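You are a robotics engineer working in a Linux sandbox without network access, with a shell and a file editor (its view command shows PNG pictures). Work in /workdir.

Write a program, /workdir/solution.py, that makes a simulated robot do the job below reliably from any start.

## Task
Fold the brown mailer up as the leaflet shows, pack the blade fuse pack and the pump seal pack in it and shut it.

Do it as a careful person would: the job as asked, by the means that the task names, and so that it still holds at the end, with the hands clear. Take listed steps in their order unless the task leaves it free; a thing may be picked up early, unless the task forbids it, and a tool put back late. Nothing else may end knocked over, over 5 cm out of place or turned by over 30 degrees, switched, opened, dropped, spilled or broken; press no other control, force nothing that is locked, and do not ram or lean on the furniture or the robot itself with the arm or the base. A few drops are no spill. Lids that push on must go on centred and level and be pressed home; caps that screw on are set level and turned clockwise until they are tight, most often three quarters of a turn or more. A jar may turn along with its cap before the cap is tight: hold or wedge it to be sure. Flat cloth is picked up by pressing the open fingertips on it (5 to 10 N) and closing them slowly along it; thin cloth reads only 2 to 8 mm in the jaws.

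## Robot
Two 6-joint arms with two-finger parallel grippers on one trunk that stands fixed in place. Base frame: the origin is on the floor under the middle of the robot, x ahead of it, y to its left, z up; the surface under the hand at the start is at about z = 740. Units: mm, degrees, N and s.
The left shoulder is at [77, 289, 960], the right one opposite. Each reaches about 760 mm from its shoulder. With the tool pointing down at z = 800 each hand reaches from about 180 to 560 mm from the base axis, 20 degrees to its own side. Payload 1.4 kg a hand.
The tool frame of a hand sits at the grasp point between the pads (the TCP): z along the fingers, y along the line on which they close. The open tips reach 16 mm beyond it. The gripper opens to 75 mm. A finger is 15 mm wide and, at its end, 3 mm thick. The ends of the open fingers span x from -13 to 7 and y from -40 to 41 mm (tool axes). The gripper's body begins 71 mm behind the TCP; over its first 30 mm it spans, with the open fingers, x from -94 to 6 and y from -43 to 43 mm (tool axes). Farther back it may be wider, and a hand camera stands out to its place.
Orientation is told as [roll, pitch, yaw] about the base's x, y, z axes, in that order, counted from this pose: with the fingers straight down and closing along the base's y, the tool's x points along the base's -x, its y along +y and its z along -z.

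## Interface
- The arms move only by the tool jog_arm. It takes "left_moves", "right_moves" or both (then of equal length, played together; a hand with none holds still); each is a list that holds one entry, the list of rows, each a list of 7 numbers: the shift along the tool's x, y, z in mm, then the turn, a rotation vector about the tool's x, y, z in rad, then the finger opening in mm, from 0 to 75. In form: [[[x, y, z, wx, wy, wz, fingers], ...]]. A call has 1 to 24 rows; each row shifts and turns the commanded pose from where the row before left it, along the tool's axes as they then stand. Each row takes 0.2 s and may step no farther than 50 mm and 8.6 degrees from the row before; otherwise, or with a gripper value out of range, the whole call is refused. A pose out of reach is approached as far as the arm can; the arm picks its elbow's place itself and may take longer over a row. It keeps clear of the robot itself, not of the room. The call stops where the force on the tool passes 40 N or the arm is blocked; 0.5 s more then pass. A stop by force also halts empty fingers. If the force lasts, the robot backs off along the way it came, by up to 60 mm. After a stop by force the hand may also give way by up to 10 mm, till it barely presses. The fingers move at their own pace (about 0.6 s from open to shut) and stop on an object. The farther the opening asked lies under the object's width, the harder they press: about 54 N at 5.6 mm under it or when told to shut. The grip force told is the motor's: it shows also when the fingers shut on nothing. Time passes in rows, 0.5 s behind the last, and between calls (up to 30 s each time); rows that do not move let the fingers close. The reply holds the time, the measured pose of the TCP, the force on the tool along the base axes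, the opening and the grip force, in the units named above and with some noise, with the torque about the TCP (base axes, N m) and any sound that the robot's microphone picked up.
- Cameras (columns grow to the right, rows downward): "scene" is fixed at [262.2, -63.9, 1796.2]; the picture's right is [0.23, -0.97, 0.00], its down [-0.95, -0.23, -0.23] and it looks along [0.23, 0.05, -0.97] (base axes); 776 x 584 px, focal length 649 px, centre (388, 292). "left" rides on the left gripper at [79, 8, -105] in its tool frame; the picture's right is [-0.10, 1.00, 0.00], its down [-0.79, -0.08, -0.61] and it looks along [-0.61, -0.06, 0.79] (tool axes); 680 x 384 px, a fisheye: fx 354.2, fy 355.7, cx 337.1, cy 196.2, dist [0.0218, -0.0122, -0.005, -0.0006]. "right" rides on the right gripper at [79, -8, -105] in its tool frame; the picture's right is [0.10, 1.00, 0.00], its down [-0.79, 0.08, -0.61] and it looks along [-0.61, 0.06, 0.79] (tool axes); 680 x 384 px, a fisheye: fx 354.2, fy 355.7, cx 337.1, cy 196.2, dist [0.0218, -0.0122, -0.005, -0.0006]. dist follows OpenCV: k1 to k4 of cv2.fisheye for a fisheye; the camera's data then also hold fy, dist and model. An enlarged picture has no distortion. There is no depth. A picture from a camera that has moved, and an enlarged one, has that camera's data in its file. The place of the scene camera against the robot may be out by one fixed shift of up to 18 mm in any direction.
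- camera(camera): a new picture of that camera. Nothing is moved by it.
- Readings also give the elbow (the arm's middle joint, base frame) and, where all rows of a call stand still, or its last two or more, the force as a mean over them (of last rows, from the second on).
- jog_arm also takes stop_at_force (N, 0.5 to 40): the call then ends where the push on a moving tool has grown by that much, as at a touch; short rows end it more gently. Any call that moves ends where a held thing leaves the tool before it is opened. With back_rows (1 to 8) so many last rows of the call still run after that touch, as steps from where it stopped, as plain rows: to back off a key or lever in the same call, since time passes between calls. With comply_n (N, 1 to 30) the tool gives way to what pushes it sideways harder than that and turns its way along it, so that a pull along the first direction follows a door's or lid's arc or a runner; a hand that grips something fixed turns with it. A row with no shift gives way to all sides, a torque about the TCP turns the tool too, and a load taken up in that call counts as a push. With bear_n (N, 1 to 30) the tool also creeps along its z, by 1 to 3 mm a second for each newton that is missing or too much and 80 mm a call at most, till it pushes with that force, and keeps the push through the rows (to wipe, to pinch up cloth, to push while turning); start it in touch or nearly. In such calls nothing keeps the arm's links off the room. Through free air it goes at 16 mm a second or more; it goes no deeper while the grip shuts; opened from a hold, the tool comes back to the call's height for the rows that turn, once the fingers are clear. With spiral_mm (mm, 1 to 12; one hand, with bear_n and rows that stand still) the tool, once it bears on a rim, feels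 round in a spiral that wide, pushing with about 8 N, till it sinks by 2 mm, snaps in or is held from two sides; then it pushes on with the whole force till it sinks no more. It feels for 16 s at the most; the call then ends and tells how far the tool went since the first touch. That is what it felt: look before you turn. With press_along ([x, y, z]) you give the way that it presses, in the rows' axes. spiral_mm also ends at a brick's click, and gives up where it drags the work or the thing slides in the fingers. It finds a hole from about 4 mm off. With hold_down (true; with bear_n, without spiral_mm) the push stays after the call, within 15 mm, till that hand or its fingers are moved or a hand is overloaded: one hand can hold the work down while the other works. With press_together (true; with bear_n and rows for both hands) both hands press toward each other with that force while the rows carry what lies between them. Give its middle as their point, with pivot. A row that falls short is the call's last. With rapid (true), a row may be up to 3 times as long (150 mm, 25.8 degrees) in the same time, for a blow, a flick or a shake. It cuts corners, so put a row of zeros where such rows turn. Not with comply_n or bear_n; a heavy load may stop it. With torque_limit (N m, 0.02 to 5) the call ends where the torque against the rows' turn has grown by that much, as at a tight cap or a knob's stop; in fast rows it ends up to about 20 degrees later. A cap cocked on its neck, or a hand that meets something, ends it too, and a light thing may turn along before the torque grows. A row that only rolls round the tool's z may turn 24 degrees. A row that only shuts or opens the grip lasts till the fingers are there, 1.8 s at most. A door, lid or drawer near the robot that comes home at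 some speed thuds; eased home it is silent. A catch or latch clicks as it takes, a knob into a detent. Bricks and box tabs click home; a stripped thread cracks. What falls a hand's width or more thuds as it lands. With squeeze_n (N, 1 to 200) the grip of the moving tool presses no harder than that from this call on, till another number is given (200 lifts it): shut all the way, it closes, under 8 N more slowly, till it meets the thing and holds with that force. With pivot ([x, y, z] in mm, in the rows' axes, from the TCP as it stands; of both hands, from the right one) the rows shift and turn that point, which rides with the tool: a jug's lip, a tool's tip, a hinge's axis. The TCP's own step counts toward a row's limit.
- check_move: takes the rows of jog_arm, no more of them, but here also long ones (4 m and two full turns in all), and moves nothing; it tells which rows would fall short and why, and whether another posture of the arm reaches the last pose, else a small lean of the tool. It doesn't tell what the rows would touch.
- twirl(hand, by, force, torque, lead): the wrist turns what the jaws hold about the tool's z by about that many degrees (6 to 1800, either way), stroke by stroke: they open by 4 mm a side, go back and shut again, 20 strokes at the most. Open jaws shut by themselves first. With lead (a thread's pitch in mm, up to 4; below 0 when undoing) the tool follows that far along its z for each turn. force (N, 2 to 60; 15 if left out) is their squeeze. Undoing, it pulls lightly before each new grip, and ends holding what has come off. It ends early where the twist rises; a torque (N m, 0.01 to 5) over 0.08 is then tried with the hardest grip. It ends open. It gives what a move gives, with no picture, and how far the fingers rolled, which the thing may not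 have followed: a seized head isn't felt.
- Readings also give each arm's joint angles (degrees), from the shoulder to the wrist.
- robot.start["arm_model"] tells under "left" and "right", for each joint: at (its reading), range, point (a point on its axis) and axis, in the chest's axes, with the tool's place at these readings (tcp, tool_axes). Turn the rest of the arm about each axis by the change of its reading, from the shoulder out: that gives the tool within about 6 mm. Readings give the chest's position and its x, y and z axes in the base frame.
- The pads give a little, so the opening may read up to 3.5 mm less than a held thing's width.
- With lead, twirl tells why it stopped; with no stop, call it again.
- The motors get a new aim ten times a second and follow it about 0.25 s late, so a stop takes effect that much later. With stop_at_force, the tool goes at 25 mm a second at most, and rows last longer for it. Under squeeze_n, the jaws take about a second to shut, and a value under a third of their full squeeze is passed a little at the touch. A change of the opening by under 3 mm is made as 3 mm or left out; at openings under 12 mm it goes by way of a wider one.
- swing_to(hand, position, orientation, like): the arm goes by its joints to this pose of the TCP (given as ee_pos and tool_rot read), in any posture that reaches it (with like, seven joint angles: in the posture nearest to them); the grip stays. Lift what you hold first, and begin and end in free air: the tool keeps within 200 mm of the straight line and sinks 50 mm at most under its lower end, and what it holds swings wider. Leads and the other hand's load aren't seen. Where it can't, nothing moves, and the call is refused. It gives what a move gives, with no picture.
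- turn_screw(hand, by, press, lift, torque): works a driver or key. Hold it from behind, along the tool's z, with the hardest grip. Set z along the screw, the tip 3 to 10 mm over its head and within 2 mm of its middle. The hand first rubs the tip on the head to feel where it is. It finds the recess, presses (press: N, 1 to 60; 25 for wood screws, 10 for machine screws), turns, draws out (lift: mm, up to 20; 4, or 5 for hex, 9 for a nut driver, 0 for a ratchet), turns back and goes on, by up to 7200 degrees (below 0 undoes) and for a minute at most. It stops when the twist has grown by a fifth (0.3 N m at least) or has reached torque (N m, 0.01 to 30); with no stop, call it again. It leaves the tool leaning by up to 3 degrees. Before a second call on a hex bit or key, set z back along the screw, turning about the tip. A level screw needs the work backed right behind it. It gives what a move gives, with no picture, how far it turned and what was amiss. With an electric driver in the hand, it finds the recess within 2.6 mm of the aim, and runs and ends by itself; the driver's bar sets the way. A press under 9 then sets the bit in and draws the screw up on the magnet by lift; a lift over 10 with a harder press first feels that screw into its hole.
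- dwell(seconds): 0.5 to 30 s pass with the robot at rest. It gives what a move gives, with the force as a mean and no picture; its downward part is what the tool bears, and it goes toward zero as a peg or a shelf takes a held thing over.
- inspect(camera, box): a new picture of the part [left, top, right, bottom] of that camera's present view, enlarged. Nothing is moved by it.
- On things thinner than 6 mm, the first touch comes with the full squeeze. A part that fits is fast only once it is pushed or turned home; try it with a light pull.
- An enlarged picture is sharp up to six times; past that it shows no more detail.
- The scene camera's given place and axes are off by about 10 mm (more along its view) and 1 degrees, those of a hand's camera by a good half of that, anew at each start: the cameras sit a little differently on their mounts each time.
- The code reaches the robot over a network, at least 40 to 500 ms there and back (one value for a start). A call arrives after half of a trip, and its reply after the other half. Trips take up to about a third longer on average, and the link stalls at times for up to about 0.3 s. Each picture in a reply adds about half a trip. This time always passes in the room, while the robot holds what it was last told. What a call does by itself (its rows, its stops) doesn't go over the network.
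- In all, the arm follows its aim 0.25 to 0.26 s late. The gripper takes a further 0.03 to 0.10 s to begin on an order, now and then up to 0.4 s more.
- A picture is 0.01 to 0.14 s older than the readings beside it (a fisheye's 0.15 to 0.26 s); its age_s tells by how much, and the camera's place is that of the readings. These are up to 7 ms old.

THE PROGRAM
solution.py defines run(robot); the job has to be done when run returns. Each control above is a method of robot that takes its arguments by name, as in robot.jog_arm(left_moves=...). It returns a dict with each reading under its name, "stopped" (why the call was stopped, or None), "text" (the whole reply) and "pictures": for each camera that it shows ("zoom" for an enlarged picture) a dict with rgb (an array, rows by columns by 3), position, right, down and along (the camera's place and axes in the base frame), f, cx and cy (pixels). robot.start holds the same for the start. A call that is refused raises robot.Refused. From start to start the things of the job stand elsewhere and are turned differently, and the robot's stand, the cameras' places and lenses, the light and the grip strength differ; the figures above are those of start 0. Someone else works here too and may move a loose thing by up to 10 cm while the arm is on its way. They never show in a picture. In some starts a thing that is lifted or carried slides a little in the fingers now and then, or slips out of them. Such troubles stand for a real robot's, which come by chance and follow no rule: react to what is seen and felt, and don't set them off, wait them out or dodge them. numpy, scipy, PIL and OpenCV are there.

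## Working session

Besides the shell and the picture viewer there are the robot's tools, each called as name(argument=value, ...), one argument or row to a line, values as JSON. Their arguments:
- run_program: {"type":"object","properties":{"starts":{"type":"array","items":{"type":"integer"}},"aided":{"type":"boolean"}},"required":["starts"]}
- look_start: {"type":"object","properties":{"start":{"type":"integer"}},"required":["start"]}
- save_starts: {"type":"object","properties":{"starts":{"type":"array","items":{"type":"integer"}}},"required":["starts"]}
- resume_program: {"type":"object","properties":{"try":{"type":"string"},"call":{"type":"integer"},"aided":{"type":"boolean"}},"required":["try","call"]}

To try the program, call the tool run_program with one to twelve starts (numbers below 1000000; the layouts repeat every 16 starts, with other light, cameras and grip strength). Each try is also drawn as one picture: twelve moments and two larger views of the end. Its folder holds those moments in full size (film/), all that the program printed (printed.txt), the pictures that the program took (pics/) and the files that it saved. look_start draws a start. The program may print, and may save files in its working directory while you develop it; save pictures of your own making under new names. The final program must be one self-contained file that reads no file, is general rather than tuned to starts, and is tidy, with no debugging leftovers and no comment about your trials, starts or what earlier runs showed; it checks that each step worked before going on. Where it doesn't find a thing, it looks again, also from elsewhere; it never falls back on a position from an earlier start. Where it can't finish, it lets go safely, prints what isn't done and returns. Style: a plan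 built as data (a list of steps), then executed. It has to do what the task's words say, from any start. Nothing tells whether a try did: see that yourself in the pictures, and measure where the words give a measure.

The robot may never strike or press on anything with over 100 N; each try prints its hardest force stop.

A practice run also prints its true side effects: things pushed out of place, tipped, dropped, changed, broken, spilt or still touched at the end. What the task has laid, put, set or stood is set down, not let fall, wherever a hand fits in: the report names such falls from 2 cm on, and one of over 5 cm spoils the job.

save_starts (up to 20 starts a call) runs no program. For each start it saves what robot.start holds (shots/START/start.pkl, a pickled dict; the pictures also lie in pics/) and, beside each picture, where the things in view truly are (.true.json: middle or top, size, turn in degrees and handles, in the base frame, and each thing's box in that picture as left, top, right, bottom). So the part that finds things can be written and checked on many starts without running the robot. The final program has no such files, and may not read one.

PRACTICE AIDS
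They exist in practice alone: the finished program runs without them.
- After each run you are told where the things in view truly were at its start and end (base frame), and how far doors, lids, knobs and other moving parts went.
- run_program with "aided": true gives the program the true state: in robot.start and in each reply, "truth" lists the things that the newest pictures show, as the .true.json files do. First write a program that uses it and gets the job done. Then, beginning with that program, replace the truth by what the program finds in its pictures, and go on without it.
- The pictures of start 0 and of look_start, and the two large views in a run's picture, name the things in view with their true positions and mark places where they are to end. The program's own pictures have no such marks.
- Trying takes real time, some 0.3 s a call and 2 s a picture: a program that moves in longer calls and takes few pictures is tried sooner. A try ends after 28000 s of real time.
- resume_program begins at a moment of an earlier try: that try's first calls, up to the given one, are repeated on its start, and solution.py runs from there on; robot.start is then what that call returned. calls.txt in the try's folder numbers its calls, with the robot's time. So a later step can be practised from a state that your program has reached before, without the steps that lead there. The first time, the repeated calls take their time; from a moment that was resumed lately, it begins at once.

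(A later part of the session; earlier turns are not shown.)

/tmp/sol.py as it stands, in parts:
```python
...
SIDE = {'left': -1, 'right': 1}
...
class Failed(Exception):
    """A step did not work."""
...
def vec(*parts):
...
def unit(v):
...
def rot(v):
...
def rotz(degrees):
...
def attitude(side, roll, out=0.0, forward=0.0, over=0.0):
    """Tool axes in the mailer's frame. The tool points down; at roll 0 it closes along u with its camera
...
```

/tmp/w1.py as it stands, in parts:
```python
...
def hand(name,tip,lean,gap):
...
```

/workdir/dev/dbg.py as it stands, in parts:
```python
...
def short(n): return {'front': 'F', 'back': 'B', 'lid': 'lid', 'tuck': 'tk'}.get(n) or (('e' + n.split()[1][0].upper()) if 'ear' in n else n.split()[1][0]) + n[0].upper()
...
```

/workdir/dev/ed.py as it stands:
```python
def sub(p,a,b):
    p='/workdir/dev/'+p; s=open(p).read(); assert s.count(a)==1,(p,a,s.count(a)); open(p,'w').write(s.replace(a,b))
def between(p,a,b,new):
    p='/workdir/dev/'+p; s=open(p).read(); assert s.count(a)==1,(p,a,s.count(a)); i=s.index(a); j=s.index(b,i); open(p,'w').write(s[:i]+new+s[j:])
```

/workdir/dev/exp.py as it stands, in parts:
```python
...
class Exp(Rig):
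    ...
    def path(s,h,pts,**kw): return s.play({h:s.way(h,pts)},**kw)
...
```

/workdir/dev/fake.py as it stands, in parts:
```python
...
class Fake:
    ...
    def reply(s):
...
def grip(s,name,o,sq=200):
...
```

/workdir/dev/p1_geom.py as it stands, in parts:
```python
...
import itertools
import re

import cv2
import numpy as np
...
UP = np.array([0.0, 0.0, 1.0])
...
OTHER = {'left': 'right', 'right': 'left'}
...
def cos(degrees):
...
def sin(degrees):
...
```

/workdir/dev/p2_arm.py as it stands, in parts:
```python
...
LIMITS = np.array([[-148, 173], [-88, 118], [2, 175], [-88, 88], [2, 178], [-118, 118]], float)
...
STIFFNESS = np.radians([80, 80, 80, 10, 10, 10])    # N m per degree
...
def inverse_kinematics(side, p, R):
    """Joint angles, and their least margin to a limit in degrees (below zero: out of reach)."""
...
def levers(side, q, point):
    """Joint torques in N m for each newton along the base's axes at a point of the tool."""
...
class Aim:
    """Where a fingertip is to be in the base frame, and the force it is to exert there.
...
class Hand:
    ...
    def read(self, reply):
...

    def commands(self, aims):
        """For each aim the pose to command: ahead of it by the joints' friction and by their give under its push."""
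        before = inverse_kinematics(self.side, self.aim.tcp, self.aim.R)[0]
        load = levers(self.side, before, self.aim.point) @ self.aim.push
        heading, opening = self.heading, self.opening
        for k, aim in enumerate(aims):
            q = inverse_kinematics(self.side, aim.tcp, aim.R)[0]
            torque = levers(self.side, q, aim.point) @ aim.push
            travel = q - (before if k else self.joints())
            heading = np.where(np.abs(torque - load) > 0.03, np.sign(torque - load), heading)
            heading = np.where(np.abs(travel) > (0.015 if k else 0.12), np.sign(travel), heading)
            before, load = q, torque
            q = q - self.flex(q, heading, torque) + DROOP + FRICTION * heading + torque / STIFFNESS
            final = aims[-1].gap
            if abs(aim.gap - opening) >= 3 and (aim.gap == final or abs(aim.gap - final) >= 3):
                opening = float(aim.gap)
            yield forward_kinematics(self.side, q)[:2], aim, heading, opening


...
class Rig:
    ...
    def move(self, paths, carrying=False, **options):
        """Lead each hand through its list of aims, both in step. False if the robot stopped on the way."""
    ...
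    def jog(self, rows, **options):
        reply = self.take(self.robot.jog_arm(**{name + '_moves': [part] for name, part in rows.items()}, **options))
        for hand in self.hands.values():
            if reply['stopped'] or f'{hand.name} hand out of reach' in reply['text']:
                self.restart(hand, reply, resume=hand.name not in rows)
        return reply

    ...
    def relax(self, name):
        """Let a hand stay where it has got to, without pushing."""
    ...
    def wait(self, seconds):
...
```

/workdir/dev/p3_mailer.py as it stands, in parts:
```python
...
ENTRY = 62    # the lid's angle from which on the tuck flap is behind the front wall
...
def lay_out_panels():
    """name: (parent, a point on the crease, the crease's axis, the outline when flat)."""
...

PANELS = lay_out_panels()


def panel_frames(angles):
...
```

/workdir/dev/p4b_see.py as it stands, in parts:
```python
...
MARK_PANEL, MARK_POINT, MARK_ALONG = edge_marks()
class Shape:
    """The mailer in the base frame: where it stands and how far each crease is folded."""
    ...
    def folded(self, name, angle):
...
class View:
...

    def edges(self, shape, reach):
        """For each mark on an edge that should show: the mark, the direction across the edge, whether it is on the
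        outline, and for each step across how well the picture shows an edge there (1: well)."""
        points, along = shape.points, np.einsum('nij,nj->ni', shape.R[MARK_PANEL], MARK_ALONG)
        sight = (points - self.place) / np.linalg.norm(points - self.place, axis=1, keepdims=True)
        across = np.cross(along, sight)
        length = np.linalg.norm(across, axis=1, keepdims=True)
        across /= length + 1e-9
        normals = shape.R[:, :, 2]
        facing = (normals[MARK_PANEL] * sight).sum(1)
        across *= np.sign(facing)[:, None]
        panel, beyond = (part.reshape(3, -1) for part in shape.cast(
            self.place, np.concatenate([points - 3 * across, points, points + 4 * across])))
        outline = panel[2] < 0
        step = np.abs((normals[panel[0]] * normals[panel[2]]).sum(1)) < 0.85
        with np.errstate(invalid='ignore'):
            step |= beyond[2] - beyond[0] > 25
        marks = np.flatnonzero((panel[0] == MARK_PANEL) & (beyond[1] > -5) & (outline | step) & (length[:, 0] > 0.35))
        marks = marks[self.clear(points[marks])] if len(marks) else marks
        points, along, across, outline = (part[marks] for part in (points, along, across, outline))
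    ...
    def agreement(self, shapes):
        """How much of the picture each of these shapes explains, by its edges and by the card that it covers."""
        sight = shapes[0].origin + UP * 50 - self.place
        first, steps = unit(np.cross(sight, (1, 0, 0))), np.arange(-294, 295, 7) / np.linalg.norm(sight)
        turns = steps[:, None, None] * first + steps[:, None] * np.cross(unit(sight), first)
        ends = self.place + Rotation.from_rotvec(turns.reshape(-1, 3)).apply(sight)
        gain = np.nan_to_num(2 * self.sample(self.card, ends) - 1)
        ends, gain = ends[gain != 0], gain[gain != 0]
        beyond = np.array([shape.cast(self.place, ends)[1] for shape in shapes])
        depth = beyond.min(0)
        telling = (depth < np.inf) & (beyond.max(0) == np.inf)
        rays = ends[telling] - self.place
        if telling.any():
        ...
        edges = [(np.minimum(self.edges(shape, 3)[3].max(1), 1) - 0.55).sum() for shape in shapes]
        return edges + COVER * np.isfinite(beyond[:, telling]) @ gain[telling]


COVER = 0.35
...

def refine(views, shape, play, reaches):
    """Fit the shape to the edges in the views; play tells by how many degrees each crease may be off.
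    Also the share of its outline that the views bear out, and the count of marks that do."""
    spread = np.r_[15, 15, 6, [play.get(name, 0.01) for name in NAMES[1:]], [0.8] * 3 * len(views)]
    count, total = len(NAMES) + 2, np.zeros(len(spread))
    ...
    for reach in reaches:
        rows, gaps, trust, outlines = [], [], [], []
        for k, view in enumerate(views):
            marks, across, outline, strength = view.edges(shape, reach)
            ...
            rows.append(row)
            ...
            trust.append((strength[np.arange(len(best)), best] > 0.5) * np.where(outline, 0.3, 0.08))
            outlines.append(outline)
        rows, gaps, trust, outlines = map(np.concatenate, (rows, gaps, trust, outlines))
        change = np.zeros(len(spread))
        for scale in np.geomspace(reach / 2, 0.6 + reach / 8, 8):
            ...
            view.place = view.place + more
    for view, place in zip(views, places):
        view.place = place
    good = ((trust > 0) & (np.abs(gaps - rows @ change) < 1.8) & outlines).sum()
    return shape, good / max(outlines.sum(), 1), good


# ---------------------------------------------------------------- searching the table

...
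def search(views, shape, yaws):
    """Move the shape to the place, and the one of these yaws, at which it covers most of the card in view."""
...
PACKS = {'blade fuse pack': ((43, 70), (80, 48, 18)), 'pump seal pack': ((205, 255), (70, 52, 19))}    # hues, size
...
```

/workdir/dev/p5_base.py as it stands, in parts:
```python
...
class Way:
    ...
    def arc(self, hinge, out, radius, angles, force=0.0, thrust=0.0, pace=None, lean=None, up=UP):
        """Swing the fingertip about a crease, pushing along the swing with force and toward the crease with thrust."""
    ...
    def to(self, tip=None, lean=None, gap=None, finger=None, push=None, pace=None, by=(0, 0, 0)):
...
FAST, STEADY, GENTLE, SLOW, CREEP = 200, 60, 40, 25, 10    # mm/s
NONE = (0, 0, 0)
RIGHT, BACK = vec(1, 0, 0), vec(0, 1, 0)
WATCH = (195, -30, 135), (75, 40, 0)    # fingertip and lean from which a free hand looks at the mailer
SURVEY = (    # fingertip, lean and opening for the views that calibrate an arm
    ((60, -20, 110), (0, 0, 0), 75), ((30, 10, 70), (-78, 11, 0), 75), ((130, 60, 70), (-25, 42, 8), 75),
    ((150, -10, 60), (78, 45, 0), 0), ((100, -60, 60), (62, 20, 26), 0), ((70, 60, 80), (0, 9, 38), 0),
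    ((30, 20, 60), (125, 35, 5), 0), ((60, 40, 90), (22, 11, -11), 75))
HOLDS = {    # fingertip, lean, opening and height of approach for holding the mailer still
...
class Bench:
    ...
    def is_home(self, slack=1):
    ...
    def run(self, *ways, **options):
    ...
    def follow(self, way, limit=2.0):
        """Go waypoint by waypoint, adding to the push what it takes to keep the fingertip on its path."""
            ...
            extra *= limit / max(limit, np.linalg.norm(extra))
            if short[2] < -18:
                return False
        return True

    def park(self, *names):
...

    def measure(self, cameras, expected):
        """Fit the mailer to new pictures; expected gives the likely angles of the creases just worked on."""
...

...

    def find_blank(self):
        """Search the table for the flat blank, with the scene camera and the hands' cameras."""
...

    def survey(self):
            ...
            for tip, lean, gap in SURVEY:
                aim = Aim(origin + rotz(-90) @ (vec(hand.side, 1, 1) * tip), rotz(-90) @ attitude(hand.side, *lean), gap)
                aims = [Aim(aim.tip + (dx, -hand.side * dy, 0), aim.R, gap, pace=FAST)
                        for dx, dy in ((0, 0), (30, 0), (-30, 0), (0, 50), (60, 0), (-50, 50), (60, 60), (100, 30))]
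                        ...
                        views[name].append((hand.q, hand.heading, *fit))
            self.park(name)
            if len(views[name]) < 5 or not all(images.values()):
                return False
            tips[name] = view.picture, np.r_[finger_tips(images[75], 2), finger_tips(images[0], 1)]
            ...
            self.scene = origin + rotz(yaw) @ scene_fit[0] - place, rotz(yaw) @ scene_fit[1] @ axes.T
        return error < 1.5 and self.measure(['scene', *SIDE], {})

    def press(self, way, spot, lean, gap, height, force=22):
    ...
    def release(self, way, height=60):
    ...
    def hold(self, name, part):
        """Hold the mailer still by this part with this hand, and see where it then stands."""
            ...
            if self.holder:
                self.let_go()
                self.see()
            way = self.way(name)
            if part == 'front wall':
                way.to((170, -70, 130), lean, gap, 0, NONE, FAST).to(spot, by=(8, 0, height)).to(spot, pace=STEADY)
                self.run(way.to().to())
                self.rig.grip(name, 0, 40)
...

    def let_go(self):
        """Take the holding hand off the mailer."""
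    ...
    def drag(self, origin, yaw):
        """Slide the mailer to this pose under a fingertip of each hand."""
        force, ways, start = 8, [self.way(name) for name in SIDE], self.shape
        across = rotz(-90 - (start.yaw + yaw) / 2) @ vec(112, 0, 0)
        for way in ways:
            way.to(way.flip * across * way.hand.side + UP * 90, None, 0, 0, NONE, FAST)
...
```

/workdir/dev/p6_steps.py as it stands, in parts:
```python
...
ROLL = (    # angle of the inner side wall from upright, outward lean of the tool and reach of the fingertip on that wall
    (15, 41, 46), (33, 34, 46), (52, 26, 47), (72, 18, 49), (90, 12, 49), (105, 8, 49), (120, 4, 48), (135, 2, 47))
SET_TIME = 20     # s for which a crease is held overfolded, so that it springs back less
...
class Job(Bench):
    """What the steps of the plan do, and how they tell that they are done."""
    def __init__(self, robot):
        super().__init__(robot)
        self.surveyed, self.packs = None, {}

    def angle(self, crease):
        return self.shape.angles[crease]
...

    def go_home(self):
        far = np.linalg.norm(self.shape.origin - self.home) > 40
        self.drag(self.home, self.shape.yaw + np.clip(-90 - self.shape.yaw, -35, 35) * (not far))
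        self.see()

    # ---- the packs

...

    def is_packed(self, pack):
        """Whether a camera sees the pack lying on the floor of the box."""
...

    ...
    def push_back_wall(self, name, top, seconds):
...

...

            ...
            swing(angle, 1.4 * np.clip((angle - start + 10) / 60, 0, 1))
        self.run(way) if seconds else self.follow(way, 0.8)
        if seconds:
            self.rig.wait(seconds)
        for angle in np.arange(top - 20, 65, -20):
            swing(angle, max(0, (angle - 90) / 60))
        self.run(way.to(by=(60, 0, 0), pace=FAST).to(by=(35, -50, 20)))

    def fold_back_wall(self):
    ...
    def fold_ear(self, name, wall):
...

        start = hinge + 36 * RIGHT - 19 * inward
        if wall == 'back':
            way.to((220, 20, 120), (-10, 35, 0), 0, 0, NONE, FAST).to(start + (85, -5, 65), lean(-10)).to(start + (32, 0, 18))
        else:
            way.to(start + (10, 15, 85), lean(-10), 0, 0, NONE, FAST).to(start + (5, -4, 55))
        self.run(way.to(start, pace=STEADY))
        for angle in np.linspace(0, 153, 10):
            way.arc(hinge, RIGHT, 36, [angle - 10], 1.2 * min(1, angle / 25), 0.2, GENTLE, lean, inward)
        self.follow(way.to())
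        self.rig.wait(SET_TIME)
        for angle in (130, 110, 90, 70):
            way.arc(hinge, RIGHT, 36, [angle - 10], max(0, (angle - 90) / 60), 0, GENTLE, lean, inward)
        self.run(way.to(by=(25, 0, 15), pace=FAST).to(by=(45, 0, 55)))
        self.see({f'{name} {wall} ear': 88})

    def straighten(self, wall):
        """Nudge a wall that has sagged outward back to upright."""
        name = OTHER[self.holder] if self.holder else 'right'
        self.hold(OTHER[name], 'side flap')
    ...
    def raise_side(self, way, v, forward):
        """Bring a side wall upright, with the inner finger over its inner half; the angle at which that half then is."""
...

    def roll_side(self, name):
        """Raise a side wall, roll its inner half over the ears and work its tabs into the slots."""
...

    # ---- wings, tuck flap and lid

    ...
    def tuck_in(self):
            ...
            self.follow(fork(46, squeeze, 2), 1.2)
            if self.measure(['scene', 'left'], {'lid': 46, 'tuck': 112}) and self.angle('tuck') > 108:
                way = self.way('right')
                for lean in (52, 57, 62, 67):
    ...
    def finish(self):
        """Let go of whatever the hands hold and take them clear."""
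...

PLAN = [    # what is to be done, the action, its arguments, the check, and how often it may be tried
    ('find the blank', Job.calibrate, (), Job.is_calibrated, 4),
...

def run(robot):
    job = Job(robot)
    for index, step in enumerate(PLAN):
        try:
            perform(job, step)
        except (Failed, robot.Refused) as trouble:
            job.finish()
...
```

```bash
cd /workdir; python3 - <<'EOF'
import sys; sys.path.insert(0,'dev')
from ed import *
# ---- arms
sub('p2_arm.py','''    def commands(self, aims):
''','''    def eased(self, aim):
        """The aim, leaned about its fingertip as little as keeps the joints' commands off their limits."""
        def leaned(turn):
            return Aim(aim.tip, rot(turn) @ aim.R, aim.gap, aim.finger, aim.push, aim.pace)

        def excess(trial):
            q, margin = inverse_kinematics(self.side, trial.tcp, trial.R)
            q = q - self.offset + levers(self.side, q, trial.point) @ trial.push / STIFFNESS
            return 2.5 - min(margin, (q - LIMITS[:, 0]).min(), (LIMITS[:, 1] - q).min())

        for _ in range(4):
            over = excess(aim)
            if over < 0.1:
                break
            slope = np.array([over - excess(leaned(0.01 * axis)) for axis in np.eye(3)]) / 0.01 + 1e-6
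            aim = leaned(unit(slope) * min(0.1, over / np.linalg.norm(slope)))
        return aim

    def commands(self, aims):
''')
sub('p2_arm.py','for k, aim in enumerate(aims):','for k, aim in enumerate(map(self.eased, aims)):')
sub('p2_arm.py','''            if reply['stopped'] or f'{hand.name} hand out of reach' in reply['text']:
''','''            if reply['stopped'] or 'out of reach' in reply['text'] and hand.name in rows:
''')
# ---- seeing
between('p4b_see.py','    def edges(self, shape, reach):','        points, along = shape','''    def edges(self, shape, reach):
        """For each mark on an edge that should show: the mark, the direction across the edge, whether it is on the
        outline, and for each step across how well the picture shows an edge there (1: well)."""
''')
sub('p4b_see.py','''        facing = (normals[MARK_PANEL] * sight).sum(1)
        across *= np.sign(facing)[:, None]
''','''        across *= np.sign((normals[MARK_PANEL] * sight).sum(1, keepdims=True))
''')
between('p4b_see.py','''        return edges + COVER''','def refine(','''        return edges + 0.35 * np.isfinite(beyond[:, telling]) @ gain[telling]

    def support(self, shape):
        """How many marks on the shape's outline the picture bears out, and how many it should."""
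        marks, _, outline, strength = self.edges(shape, 2)
        sight = shape.points[marks] - self.place
        outline &= np.abs((shape.R[MARK_PANEL[marks], :, 2] * sight).sum(1)) > 0.12 * np.linalg.norm(sight, axis=1)
        return (strength[outline].max(1) > 0.5).sum(), outline.sum()


def scan(views, shape, name):
    """The shape with this crease at the angle that suits the views best, and its lead over quite different angles."""
    angles = np.arange(-5, {'lid': 91, 'tuck': 131}.get(name, 111), 5)
    shapes = [shape.folded(name, angle) for angle in angles]
    if 'inner' in name:
        shapes = [trial.folded(PANELS[name][0], 0.75 * trial.angles[name]) for trial in shapes]
    if name in ('lid', 'tuck'):
        shapes = [trial.folded('tuck', min(104, 180 - trial.angles['lid'])) if trial.angles['lid'] > ENTRY else trial
                  for trial in shapes]
    scores = sum(view.agreement(shapes) for view in views)
    best = np.argmax(scores - 0.06 * np.abs(angles - shape.angles[name]))
    return shapes[best], scores[best] - scores[np.abs(angles - angles[best]) > 17].max()


''')
sub('p4b_see.py','''may be off.
    Also the share of its outline that the views bear out, and the count of marks that do."""''','''may be off.
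    Also whether the views bear the result out."""''')
sub('p4b_see.py','''        rows, gaps, trust, outlines = [], [], [], []
''','''        rows, gaps, trust = [], [], []
''')
sub('p4b_see.py','''            outlines.append(outline)
        rows, gaps, trust, outlines = map(np.concatenate, (rows, gaps, trust, outlines))
''','''        rows, gaps, trust = map(np.concatenate, (rows, gaps, trust))
''')
between('p4b_see.py','''    for view, place in zip(views, places):
        view.place = place
''','''# ---------------------------------------------------------------- searching''','''    found, due = np.sum([view.support(shape) for view in views], 0)
    for view, place in zip(views, places):
        view.place = place
    return shape, found > max(60, 0.62 * due)


''')
# ---- bench
sub('p5_base.py','''WATCH = (195, -30, 135), (75, 40, 0)    # fingertip and lean from which a free hand looks at the mailer
''','''WATCH = (    # fingertips and leans from which a free hand looks at the mailer
    ((230, -34, 233), (25, 13, 24)), ((250, 95, 215), (46, 10, 14)), ((215, -30, 165), (75, 38, 0)))
''')
sub('p5_base.py','''((60, 40, 90), (22, 11, -11), 75))''','''((60, 40, 90), (22, 11, -11), 75), (*WATCH[0], 75))''')
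sub('p5_base.py','''            if short[2] < -18:
''','''            if short[2] < -18 or np.linalg.norm(short) > 25:
''')
between('p5_base.py','    def measure(self, cameras, expected):','    def find_blank(self):','''    def measure(self, views, expected):
        """Fit the mailer to these views; expected gives the likely angles of the creases just worked on.
        None if it does not fit, else how clearly the views tell those angles."""
        shape = Shape(self.shape.origin, self.shape.yaw, {**self.shape.angles, **expected})
        play = {name: 6 if name in expected or name in LARGE and angle > 15 else 1.5 for name, angle in shape.angles.items()}
        fixed = [f'{side} {part}' for side in self.locked for part in ('outer', 'top', 'inner', 'front ear', 'back ear')]
        for name in fixed + ['front', 'back'] * (len(self.locked) == 2):
            shape, play[name] = shape.folded(name, 90), 0.01
        for searching in (False, True):
            if searching:
                shape = search([self.view('scene'), *views[1:]], shape, shape.yaw + np.arange(-48, 49, 4))
            fit, leads = shape, {}
            for _ in range(2):
                rough = fit = refine(views, fit, play, (14, 8, 4))[0]
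                for name in (name for name in expected if name not in fixed):
                    fit, leads[name] = scan(views, fit, name)
                if all(abs(fit.angles[name] - rough.angles[name]) < 15 for name in leads):
                    break
            fit, borne_out = refine(views, fit, play, (6, 4, 3))
            if borne_out:
                self.shape = fit
                return min((lead for name, lead in leads.items() if name != 'tuck' or fit.angles['lid'] < ENTRY), default=99)
        return None

    def squared(self, name, tip, lean, gap):
        """An aim near the mailer, as if that lay square to the robot."""
        side, M = SIDE[name], rotz(-90)
        return Aim(self.shape.origin + M @ (vec(side, 1, 1) * tip), M @ attitude(side, *lean), gap, pace=FAST)

    def see(self, expected=None):
        """Measure the mailer with the scene camera and the free hands; these look from more sides while in doubt."""
        free, views, lead = [name for name in SIDE if name != self.holder], [], None
        for tip, lean in WATCH:
            aims = {name: self.squared(name, tip, lean, self.rig.hands[name].aim.gap) for name in free}
            paths = {name: [aim] * 3 for name, aim in aims.items()
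                     if np.linalg.norm(aim.tip - self.rig.hands[name].aim.tip) > 25}
            if paths:
                self.rig.move(paths)
            views = [self.view('scene', True), *views[1:], *map(self.view, free)]
            lead = self.measure(views, expected or {})
            if lead is not None and lead > 5:
                break
        if lead is None:
            raise Failed('the mailer does not look as it should')

''')
sub('p5_base.py','''                aim = Aim(origin + rotz(-90) @ (vec(hand.side, 1, 1) * tip), rotz(-90) @ attitude(hand.side, *lean), gap)
''','''                aim = self.squared(name, tip, lean, gap)
''')
sub('p5_base.py','''            self.park(name)
            if len(views[name]) < 5 or not all(images.values()):
''','''            if len(views[name]) < 5 or not all(images.values()):
''')
sub('p5_base.py','''        return error < 1.5 and self.measure(['scene', *SIDE], {})
''','''        return error < 1.5 and self.measure([self.view(camera, True) for camera in ('scene', *SIDE)], {}) is not None
''')
sub('p3_mailer.py','''PANELS = lay_out_panels()
''','''PANELS = lay_out_panels()
LARGE = 'front', 'back', 'lid', 'tuck', 'left outer', 'right outer'
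''')
EOF
sed -n '/def survey/,/def press/p' dev/p5_base.py
```

```text
    def survey(self):
        """Look at the flat blank from many sides with each hand, and calibrate the arms and the scene camera on it."""
        self.find_blank()
        origin, M = self.shape.origin, rotz(self.shape.yaw)
        scene = self.view('scene', True)
        scene_fit = fit_flat(scene, origin, M)
        views, tips = {}, {}
        for name, hand in self.rig.hands.items():
            views[name], images = [], {0: [], 75: []}
            for tip, lean, gap in SURVEY:
                aim = self.squared(name, tip, lean, gap)
                aims = [Aim(aim.tip + (dx, -hand.side * dy, 0), aim.R, gap, pace=FAST)
                        for dx, dy in ((0, 0), (30, 0), (-30, 0), (0, 50), (60, 0), (-50, 50), (60, 60), (100, 30))]
                aims = [aim for aim in aims if aim.margin(hand.side) > 7]
                if aims:
                    self.rig.move({name: aims[:1] * 4})
                    view = self.view(name)
                    images[gap].append(view.picture['rgb'])
                    fit = fit_flat(view, origin, M)
                    if fit:
                        views[name].append((hand.q, hand.heading, *fit))
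            if len(views[name]) < 5 or not all(images.values()):
                return False
            tips[name] = view.picture, np.r_[finger_tips(images[75], 2), finger_tips(images[0], 1)]
        origin, yaw, error = calibrate(list(self.rig.hands.values()), views, tips, origin, self.shape.yaw)
        self.shape = Shape(origin, yaw, self.shape.angles)
        if scene_fit:
            place, axes = camera_pose(scene.picture)
            self.scene = origin + rotz(yaw) @ scene_fit[0] - place, rotz(yaw) @ scene_fit[1] @ axes.T
        return error < 1.5 and self.measure([self.view(camera, True) for camera in ('scene', *SIDE)], {}) is not None

    def press(self, way, spot, lean, gap, height, force=22):
```

```bash
cd /workdir; python3 - <<'EOF'
import sys; sys.path.insert(0,'dev')
from ed import *
P='p6_steps.py'
sub('p5_base.py','''        across = rotz(-90 - (start.yaw + yaw) / 2) @ vec(112, 0, 0)
''','''        across = rotz(-90 - (start.yaw + yaw) / 2) @ vec(112 if start.angles['back'] < 20 else 180, 0, 0)
''')
sub('p5_base.py','''                self.let_go()
                self.see()
            way = self.way(name)
''','''                self.let_go()
                self.see()
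            if part != 'front wall' and not self.is_home(5):
                self.go_home()
            way = self.way(name)
''')
between(P,'    def go_home(self):','    # ---- the packs','')
open('dev/p5_base.py','a').write('''
    def go_home(self):
        far = np.linalg.norm(self.shape.origin - self.home) > 40
        self.drag(self.home, self.shape.yaw + np.clip(-90 - self.shape.yaw, -35, 35) * (not far))
        self.see()
''')
sub(P,'''        self.run(way) if seconds else self.follow(way, 0.8)
        if seconds:
            self.rig.wait(seconds)
''','''        if seconds:
            self.run(way)
            self.rig.wait(seconds)
        else:
            self.follow(way, 0.8)
''')
between(P,'''        start = hinge + 36 * RIGHT - 19 * inward
''','''        self.see({f'{name} {wall} ear': 88})''','''        start = hinge + 36 * RIGHT - 19 * inward
        if wall == 'back':
            way.to((220, 20, 120), (-10, 35, 0), 0, 0, NONE, FAST).to(start + (85, -5, 65), lean(-10)).to(start + (32, 0, 18))
        else:
            start += (-2, 3, 7)
            way.to(start + (10, 15, 80), lean(-10), 0, 0, NONE, FAST).to(start + (5, -4, 50))
        self.run(way.to(start, pace=STEADY))
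        for angle in np.linspace(0, 153, 10):
            way.arc(hinge, RIGHT, 36, [angle - 10], 1.2 * min(1, angle / 25), 0.2, GENTLE, lean, inward)
        if self.follow(way.to()):
            self.rig.wait(SET_TIME)
            for angle in (130, 110, 90, 70):
                way.arc(hinge, RIGHT, 36, [angle - 10], max(0, (angle - 90) / 60), 0, GENTLE, lean, inward)
            way.to(by=(25, 0, 15), pace=FAST)
        else:
            way.to(way.tip(), push=NONE).to(by=(15, 0, 40), pace=STEADY)
        self.run(way.to(by=(45, 0, 55), pace=FAST))
''')
between(P,'    def roll_side(self, name):','    # ---- wings, tuck flap and lid','''    def is_rolled(self, name):
        return self.stands(name) and name not in self.loose

    def stands(self, name):
        return self.angle(f'{name} outer') > 78 and self.angle(f'{name} top') + self.angle(f'{name} inner') > 150

    def roll_side(self, name):
        """Raise a side wall, roll its inner half over the ears and work its tabs into the slots."""
        v, forward = -22, 21

        def roll(rows, held):
            for angle, out, radius in rows:
                push = vec(min(-2.2 * cos(angle), -0.5), 0, -2.2 * sin(angle)) if held else -2 * UP
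                tip = vec(95 - 5 * np.clip((angle - 70) / 30, 0, 1) - radius * sin(angle), v, 64 + radius * cos(angle))
                gap = (100 - tip[0]) * cos(out) + (66 - tip[2]) * sin(max(0, -out)) + max(0, (130 - angle) / 4)
                way.to(tip, (0, out, forward), min(75, gap) if angle > 100 else 75, 1, push, GENTLE)
            return way

        def astride(lean, depth=30):
            """The middle between the fingertips, from the wall's top, when they clamp the wall at this lean."""
            gap = (9.5 + depth * sin(lean)) / cos(lean)
            return vec(depth * sin(lean) - gap / 2 * cos(lean), 0, -depth * cos(lean) - gap / 2 * sin(lean))

        if self.stands(name):
            way, rolled = self.way(name), True
            way.to((160, v, 130), (0, 0, forward), 48, 1, NONE, FAST).to((72, v, 90), (0, -10, forward))
            self.run(way.to((72, v, 35), pace=STEADY))
        else:
            self.hold(OTHER[name], 'front wall')
            way = self.way(name)
            start = min(self.raise_side(way, v, forward), 125)
            rolled = self.follow(roll([row for row in ROLL if row[0] > start], True))
            self.run(way.to(way.tip(), push=-2 * UP))
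            self.let_go()
            if rolled:
                self.run(roll(((145, -10, 46), (153, -18, 45)), False))
        self.rig.clicks = 0
        self.loose.discard(name)
        if rolled:
            self.run(roll([(160, -22, 44)], False))
            self.run(way.to(finger=-1).to(gap=24, pace=SLOW).to().to().to().to().to(), squeeze_n=30)
            self.rig.grip(name, 0, 20)
            top = way.tip() - astride(22)
            for lean, outward, down in ((22, 1, 7), (26, 2, 10), (30, 2.6, 12), (34, 2.8, 12), (38, 3, 12)):
                if not self.rig.clicks:
                    self.run(way.to(top + astride(lean), (0, -lean, forward), push=(outward, 0, -down), pace=SLOW).to())
            self.rig.relax(name)
            self.rig.grip(name, 60)
        else:
            reached = np.degrees(np.arctan2(92 - way.tip()[0], way.tip()[2] - 64))
            self.run(roll([row for row in ROLL[::-1] if 45 < row[0] < reached], False))
        self.run(way.to(way.tip(), push=NONE).to(by=(-8, 0, 30), pace=STEADY).to(by=UP * 50, lean=(0, 0, forward)))
        self.see({f'{name} outer': 90, f'{name} inner': 102, f'{name} top': 78})

    def is_locked(self, name):
        return name in self.locked

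    def lock_side(self, name):
        """Press on the top of a side wall till its tabs click home."""
        way = self.way(name).to((94.5, -5, 90), (80, -2, 11), 44, 0, NONE, FAST)
        self.run(way.to().to().to(by=UP * -21, pace=SLOW))
        self.run(way.to(way.tip() - UP * 2, push=-26 * UP).to())
        self.release(way)
        (self.locked if self.rig.clicks else self.loose).add(name)
        self.see({f'{name} outer': 90, f'{name} inner': 90})

''')
sub(P,'''        self.surveyed, self.packs = None, {}
''','''        self.surveyed, self.packs = None, {}
        self.loose = set()    # the sides whose walls were pressed and did not click
''')
sub(P,'''            if self.measure(['scene', 'left'], {'lid': 46, 'tuck': 112}) and self.angle('tuck') > 108:
''','''            views = [self.view('scene', True), self.view('left')]
            if self.measure(views, {'lid': 46, 'tuck': 112}) is not None and self.angle('tuck') > 108:
''')
between(P,'PLAN = [','def run(robot):','''class Step(NamedTuple):
    what: str
    action: Callable
    arguments: tuple
    done: Callable         # tells whether the step's aim is met
    tries: int = 3
    back: int = 0          # so many earlier steps are checked again before a new try
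    needed: bool = True    # if not, the work goes on when its tries are used up


def straightening(wall):
    return Step(f'straighten the {wall} wall', Job.straighten, (wall,), folded(**{wall: 79}), 2, needed=False)


def ear_steps(side):
    for wall in ('back', 'front'):
        yield straightening(wall)
        yield Step(f'fold the {side} {wall} ear in', Job.fold_ear, (side, wall), folded(**{f'{side}_{wall}_ear': 76}), 4, 1)
    yield from map(straightening, ('back', 'front'))


def side_steps(side):
    yield Step(f'lift the {side} side', Job.lift_side, (side,), folded(**{f'{side}_outer': 12}), 5)
    yield Step(f'roll the {side} side wall in', Job.roll_side, (side,), Job.is_rolled, 6, 1)
    yield Step(f'lock the {side} side wall', Job.lock_side, (side,), Job.is_locked, 4, 2)


def wing_steps(side):
    yield Step(f'crease the {side} wing', Job.crease_wing, (side,), folded(**{f'{side}_wing': 42}))
    yield Step(f'fold the {side} wing', Job.fold_wing, (side,), folded(**{f'{side}_wing': 80}), 3, 1)


PLAN = [
    Step('find the blank', Job.calibrate, (), Job.is_calibrated, 4),
    *[Step(f'clear the {pack} away', Job.put_aside, (pack,), Job.is_aside, 5) for pack in PACKS],
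    Step('slide the blank to the middle', Job.go_home, (), Job.is_home, 7),
    Step('calibrate the arms there', Job.calibrate, (), Job.is_calibrated),
    Step('square the blank', Job.go_home, (), Job.is_home, 4, needed=False),
    Step('lift the front and back walls', Job.lift_walls, (), folded(front=35, back=25), 4),
    Step('fold the back wall up', Job.fold_back_wall, (), folded(back=76)),
    Step('fold the front wall up', Job.fold_front_wall, (), folded(front=76)),
    *ear_steps('right'), *ear_steps('left'),
    *side_steps('right'), *side_steps('left'),
    *[Step(f'pack the {pack}', Job.pack, (pack, u), Job.is_packed, 6) for pack, u in zip(PACKS, (-32, 32))],
    *wing_steps('left'), *wing_steps('right'),
    Step('fold the tuck flap', Job.fold_tuck, (), folded(tuck=57), 4),
    Step('tilt the lid', Job.tilt_lid, (), folded(lid=16)),
    Step('shut the lid', Job.shut_lid, (), folded(lid=85), 4),
]


def execute(job, plan):
    """Do each step till its check is met. Gives the steps that are left undone."""
    index, tries = 0, [0] * len(plan)
    try:
        while index < len(plan):
            step = plan[index]
            done = step.done(job, *step.arguments)
            while not done and tries[index] < step.tries:
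                tries[index] += 1
                step.action(job, *step.arguments)
                done = step.done(job, *step.arguments)
                if step.back:
                    break
            if not done and tries[index] < step.tries:
                index -= step.back
            elif done or not step.needed:
                index += 1
            else:
                raise Failed(f'could not {step.what}')
    except (Failed, job.rig.robot.Refused) as trouble:
        print(f'Stopped: {trouble}.')
    return plan[index:]


''')
s=open('dev/'+P).read(); i=s.index('def run(robot):'); open('dev/'+P,'w').write(s[:i]+'''def run(robot):
    job = Job(robot)
    undone = execute(job, PLAN)
    job.finish()
    print('Not done: ' + '; '.join(step.what for step in undone) if undone else 'The mailer is folded, packed and shut.')
''')
sub(P,'def is_packed(self, pack):','def is_packed(self, pack, _):')
sub('p1_geom.py','import re\n','import re\nfrom typing import Callable, NamedTuple\n')
EOF
cat dev/fake.py; sed -n '/def execute/,/^def run/p' dev/p6_steps.py
```

```text
"""kinematic dry run of solution.py: python3 dev/fake.py [start]"""
import sys,pickle,json,numpy as np,os
sys.path.insert(0,'/workdir'); os.makedirs('/tmp/fake',exist_ok=True); os.chdir('/tmp/fake')
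import solution as S
from scipy.spatial.transform import Rotation as Rot
class Fake:
    class Refused(Exception): pass
    def __init__(s,n):
        s.start=pickle.load(open(f'/workdir/shots/{n}/start.pkl','rb')); s.start['truth']=json.load(open([f'/workdir/shots/{n}/pics/'+f for f in os.listdir(f'/workdir/shots/{n}/pics') if 'scene' in f and 'true' in f][0]))['things']
        s.P={h:[np.array(s.start[h+'_ee_pos']),Rot.from_euler('xyz',s.start[h+'_tool_rot'],degrees=True).as_matrix()@np.diag([-1.,1,-1]),75] for h in S.SIDE}; s.t=0
        if S.STATE:
            d=pickle.loads(S.base64.b64decode(S.STATE)); s.start['truth']=None
            for h in S.SIDE: s.P[h]=[*d['hands'][h]['command'],d['hands'][h]['opening']]
    def reply(s):
        s.start["time"]=100 if S.STATE else 0
        r=dict(text='click' if sys._getframe(1).f_code.co_name=='jog_arm' else '',stopped=None,time=s.t)
        for h,(p,R,g) in s.P.items():
            r[h+'_ee_pos']=p; r[h+'_tool_rot']=Rot.from_matrix(R@np.diag([-1.,1,-1])).as_euler('xyz',degrees=True); r[h+'_finger_gap']=g; r[h+'_joint angles']=[0]*7
        return r
    def jog_arm(s,**k):
        for h in S.SIDE:
            for r in k.get(h+'_moves',[[]])[0]:
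                assert np.linalg.norm(r[:3])<50 and np.linalg.norm(r[3:6])<.15 and 0<=r[6]<=75
                p,R,_=s.P[h]; s.P[h]=[p+R@r[:3],R@S.rot(r[3:6]),r[6]]
        s.t+=.7+.2*len((k.get('left_moves') or k.get('right_moves'))[0]); return s.reply()
    def swing_to(s,**k): return s.reply()
    def dwell(s,seconds): s.t+=seconds; return s.reply()
    def camera(s,camera): return dict(pictures={camera:dict(s.start['pictures'][camera])})
S.FAKE=True
_here=S.Hand.here
def here(self,finger=0): return self.aim.by_finger(finger) if hasattr(self,"aim") else _here(self,finger)
S.Hand.here=here
S.FAKE=True
n=int(sys.argv[1]) if sys.argv[1:] else 12; F=Fake(n); T={t['name']:t for t in json.load(open(f'/workdir/shots/{n}/pics/000_scene.true.json'))['things']}
EDGE={0:225,1:200,2:265,3:295,4:165,5:275,6:170,7:335,8:250,9:265,10:175,11:145,12:230,13:180,14:145,15:225}
P={k:(S.vec(*T[k]['centre'][:2],740),T[k]['yaw']) for k in S.PACKS}; packed=set()
def survey(J):
    J.park(*S.SIDE)
    if J.surveyed is None: m=T['brown mailer']; J.shape=S.Shape(S.vec(*m['centre'][:2],740),m['yaw'],J.shape.angles)
    return True
S.Bench.survey=survey; S.table_front=lambda v:EDGE[n]; S.Bench.view=lambda *a:None; S.find_pack=lambda v,k,*a:P[k]
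_grip=S.Rig.grip
def grip(s,name,o,sq=200):
    _grip(s,name,o,sq); k='blade fuse pack' if name=='left' else 'pump seal pack'; f=sys._getframe(1).f_code.co_name
    if f=='put_aside': P[k]=(s.hands[name].aim.tip*S.vec(1,1,0)+S.UP*740,0)
    if f=='pack': packed.add(k)
    if sq==12: s.hands[name].width=50
    return s.hands[name].width
S.Rig.grip=grip; S.Job.is_packed=lambda J,k:k in packed
if os.path.exists('log.txt'): os.remove('log.txt')
F.start["time"]=100 if S.STATE else 0
S.run(F)
def execute(job, plan):
    """Do each step till its check is met. Gives the steps that are left undone."""
    index, tries = 0, [0] * len(plan)
    try:
        while index < len(plan):
            step = plan[index]
            done = step.done(job, *step.arguments)
            while not done and tries[index] < step.tries:
                tries[index] += 1
                step.action(job, *step.arguments)
                done = step.done(job, *step.arguments)
                if step.back:
                    break
            if not done and tries[index] < step.tries:
                index -= step.back
            elif done or not step.needed:
                index += 1
            else:
                raise Failed(f'could not {step.what}')
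    except (Failed, job.rig.robot.Refused) as trouble:
        print(f'Stopped: {trouble}.')
    return plan[index:]


def run(robot):
```

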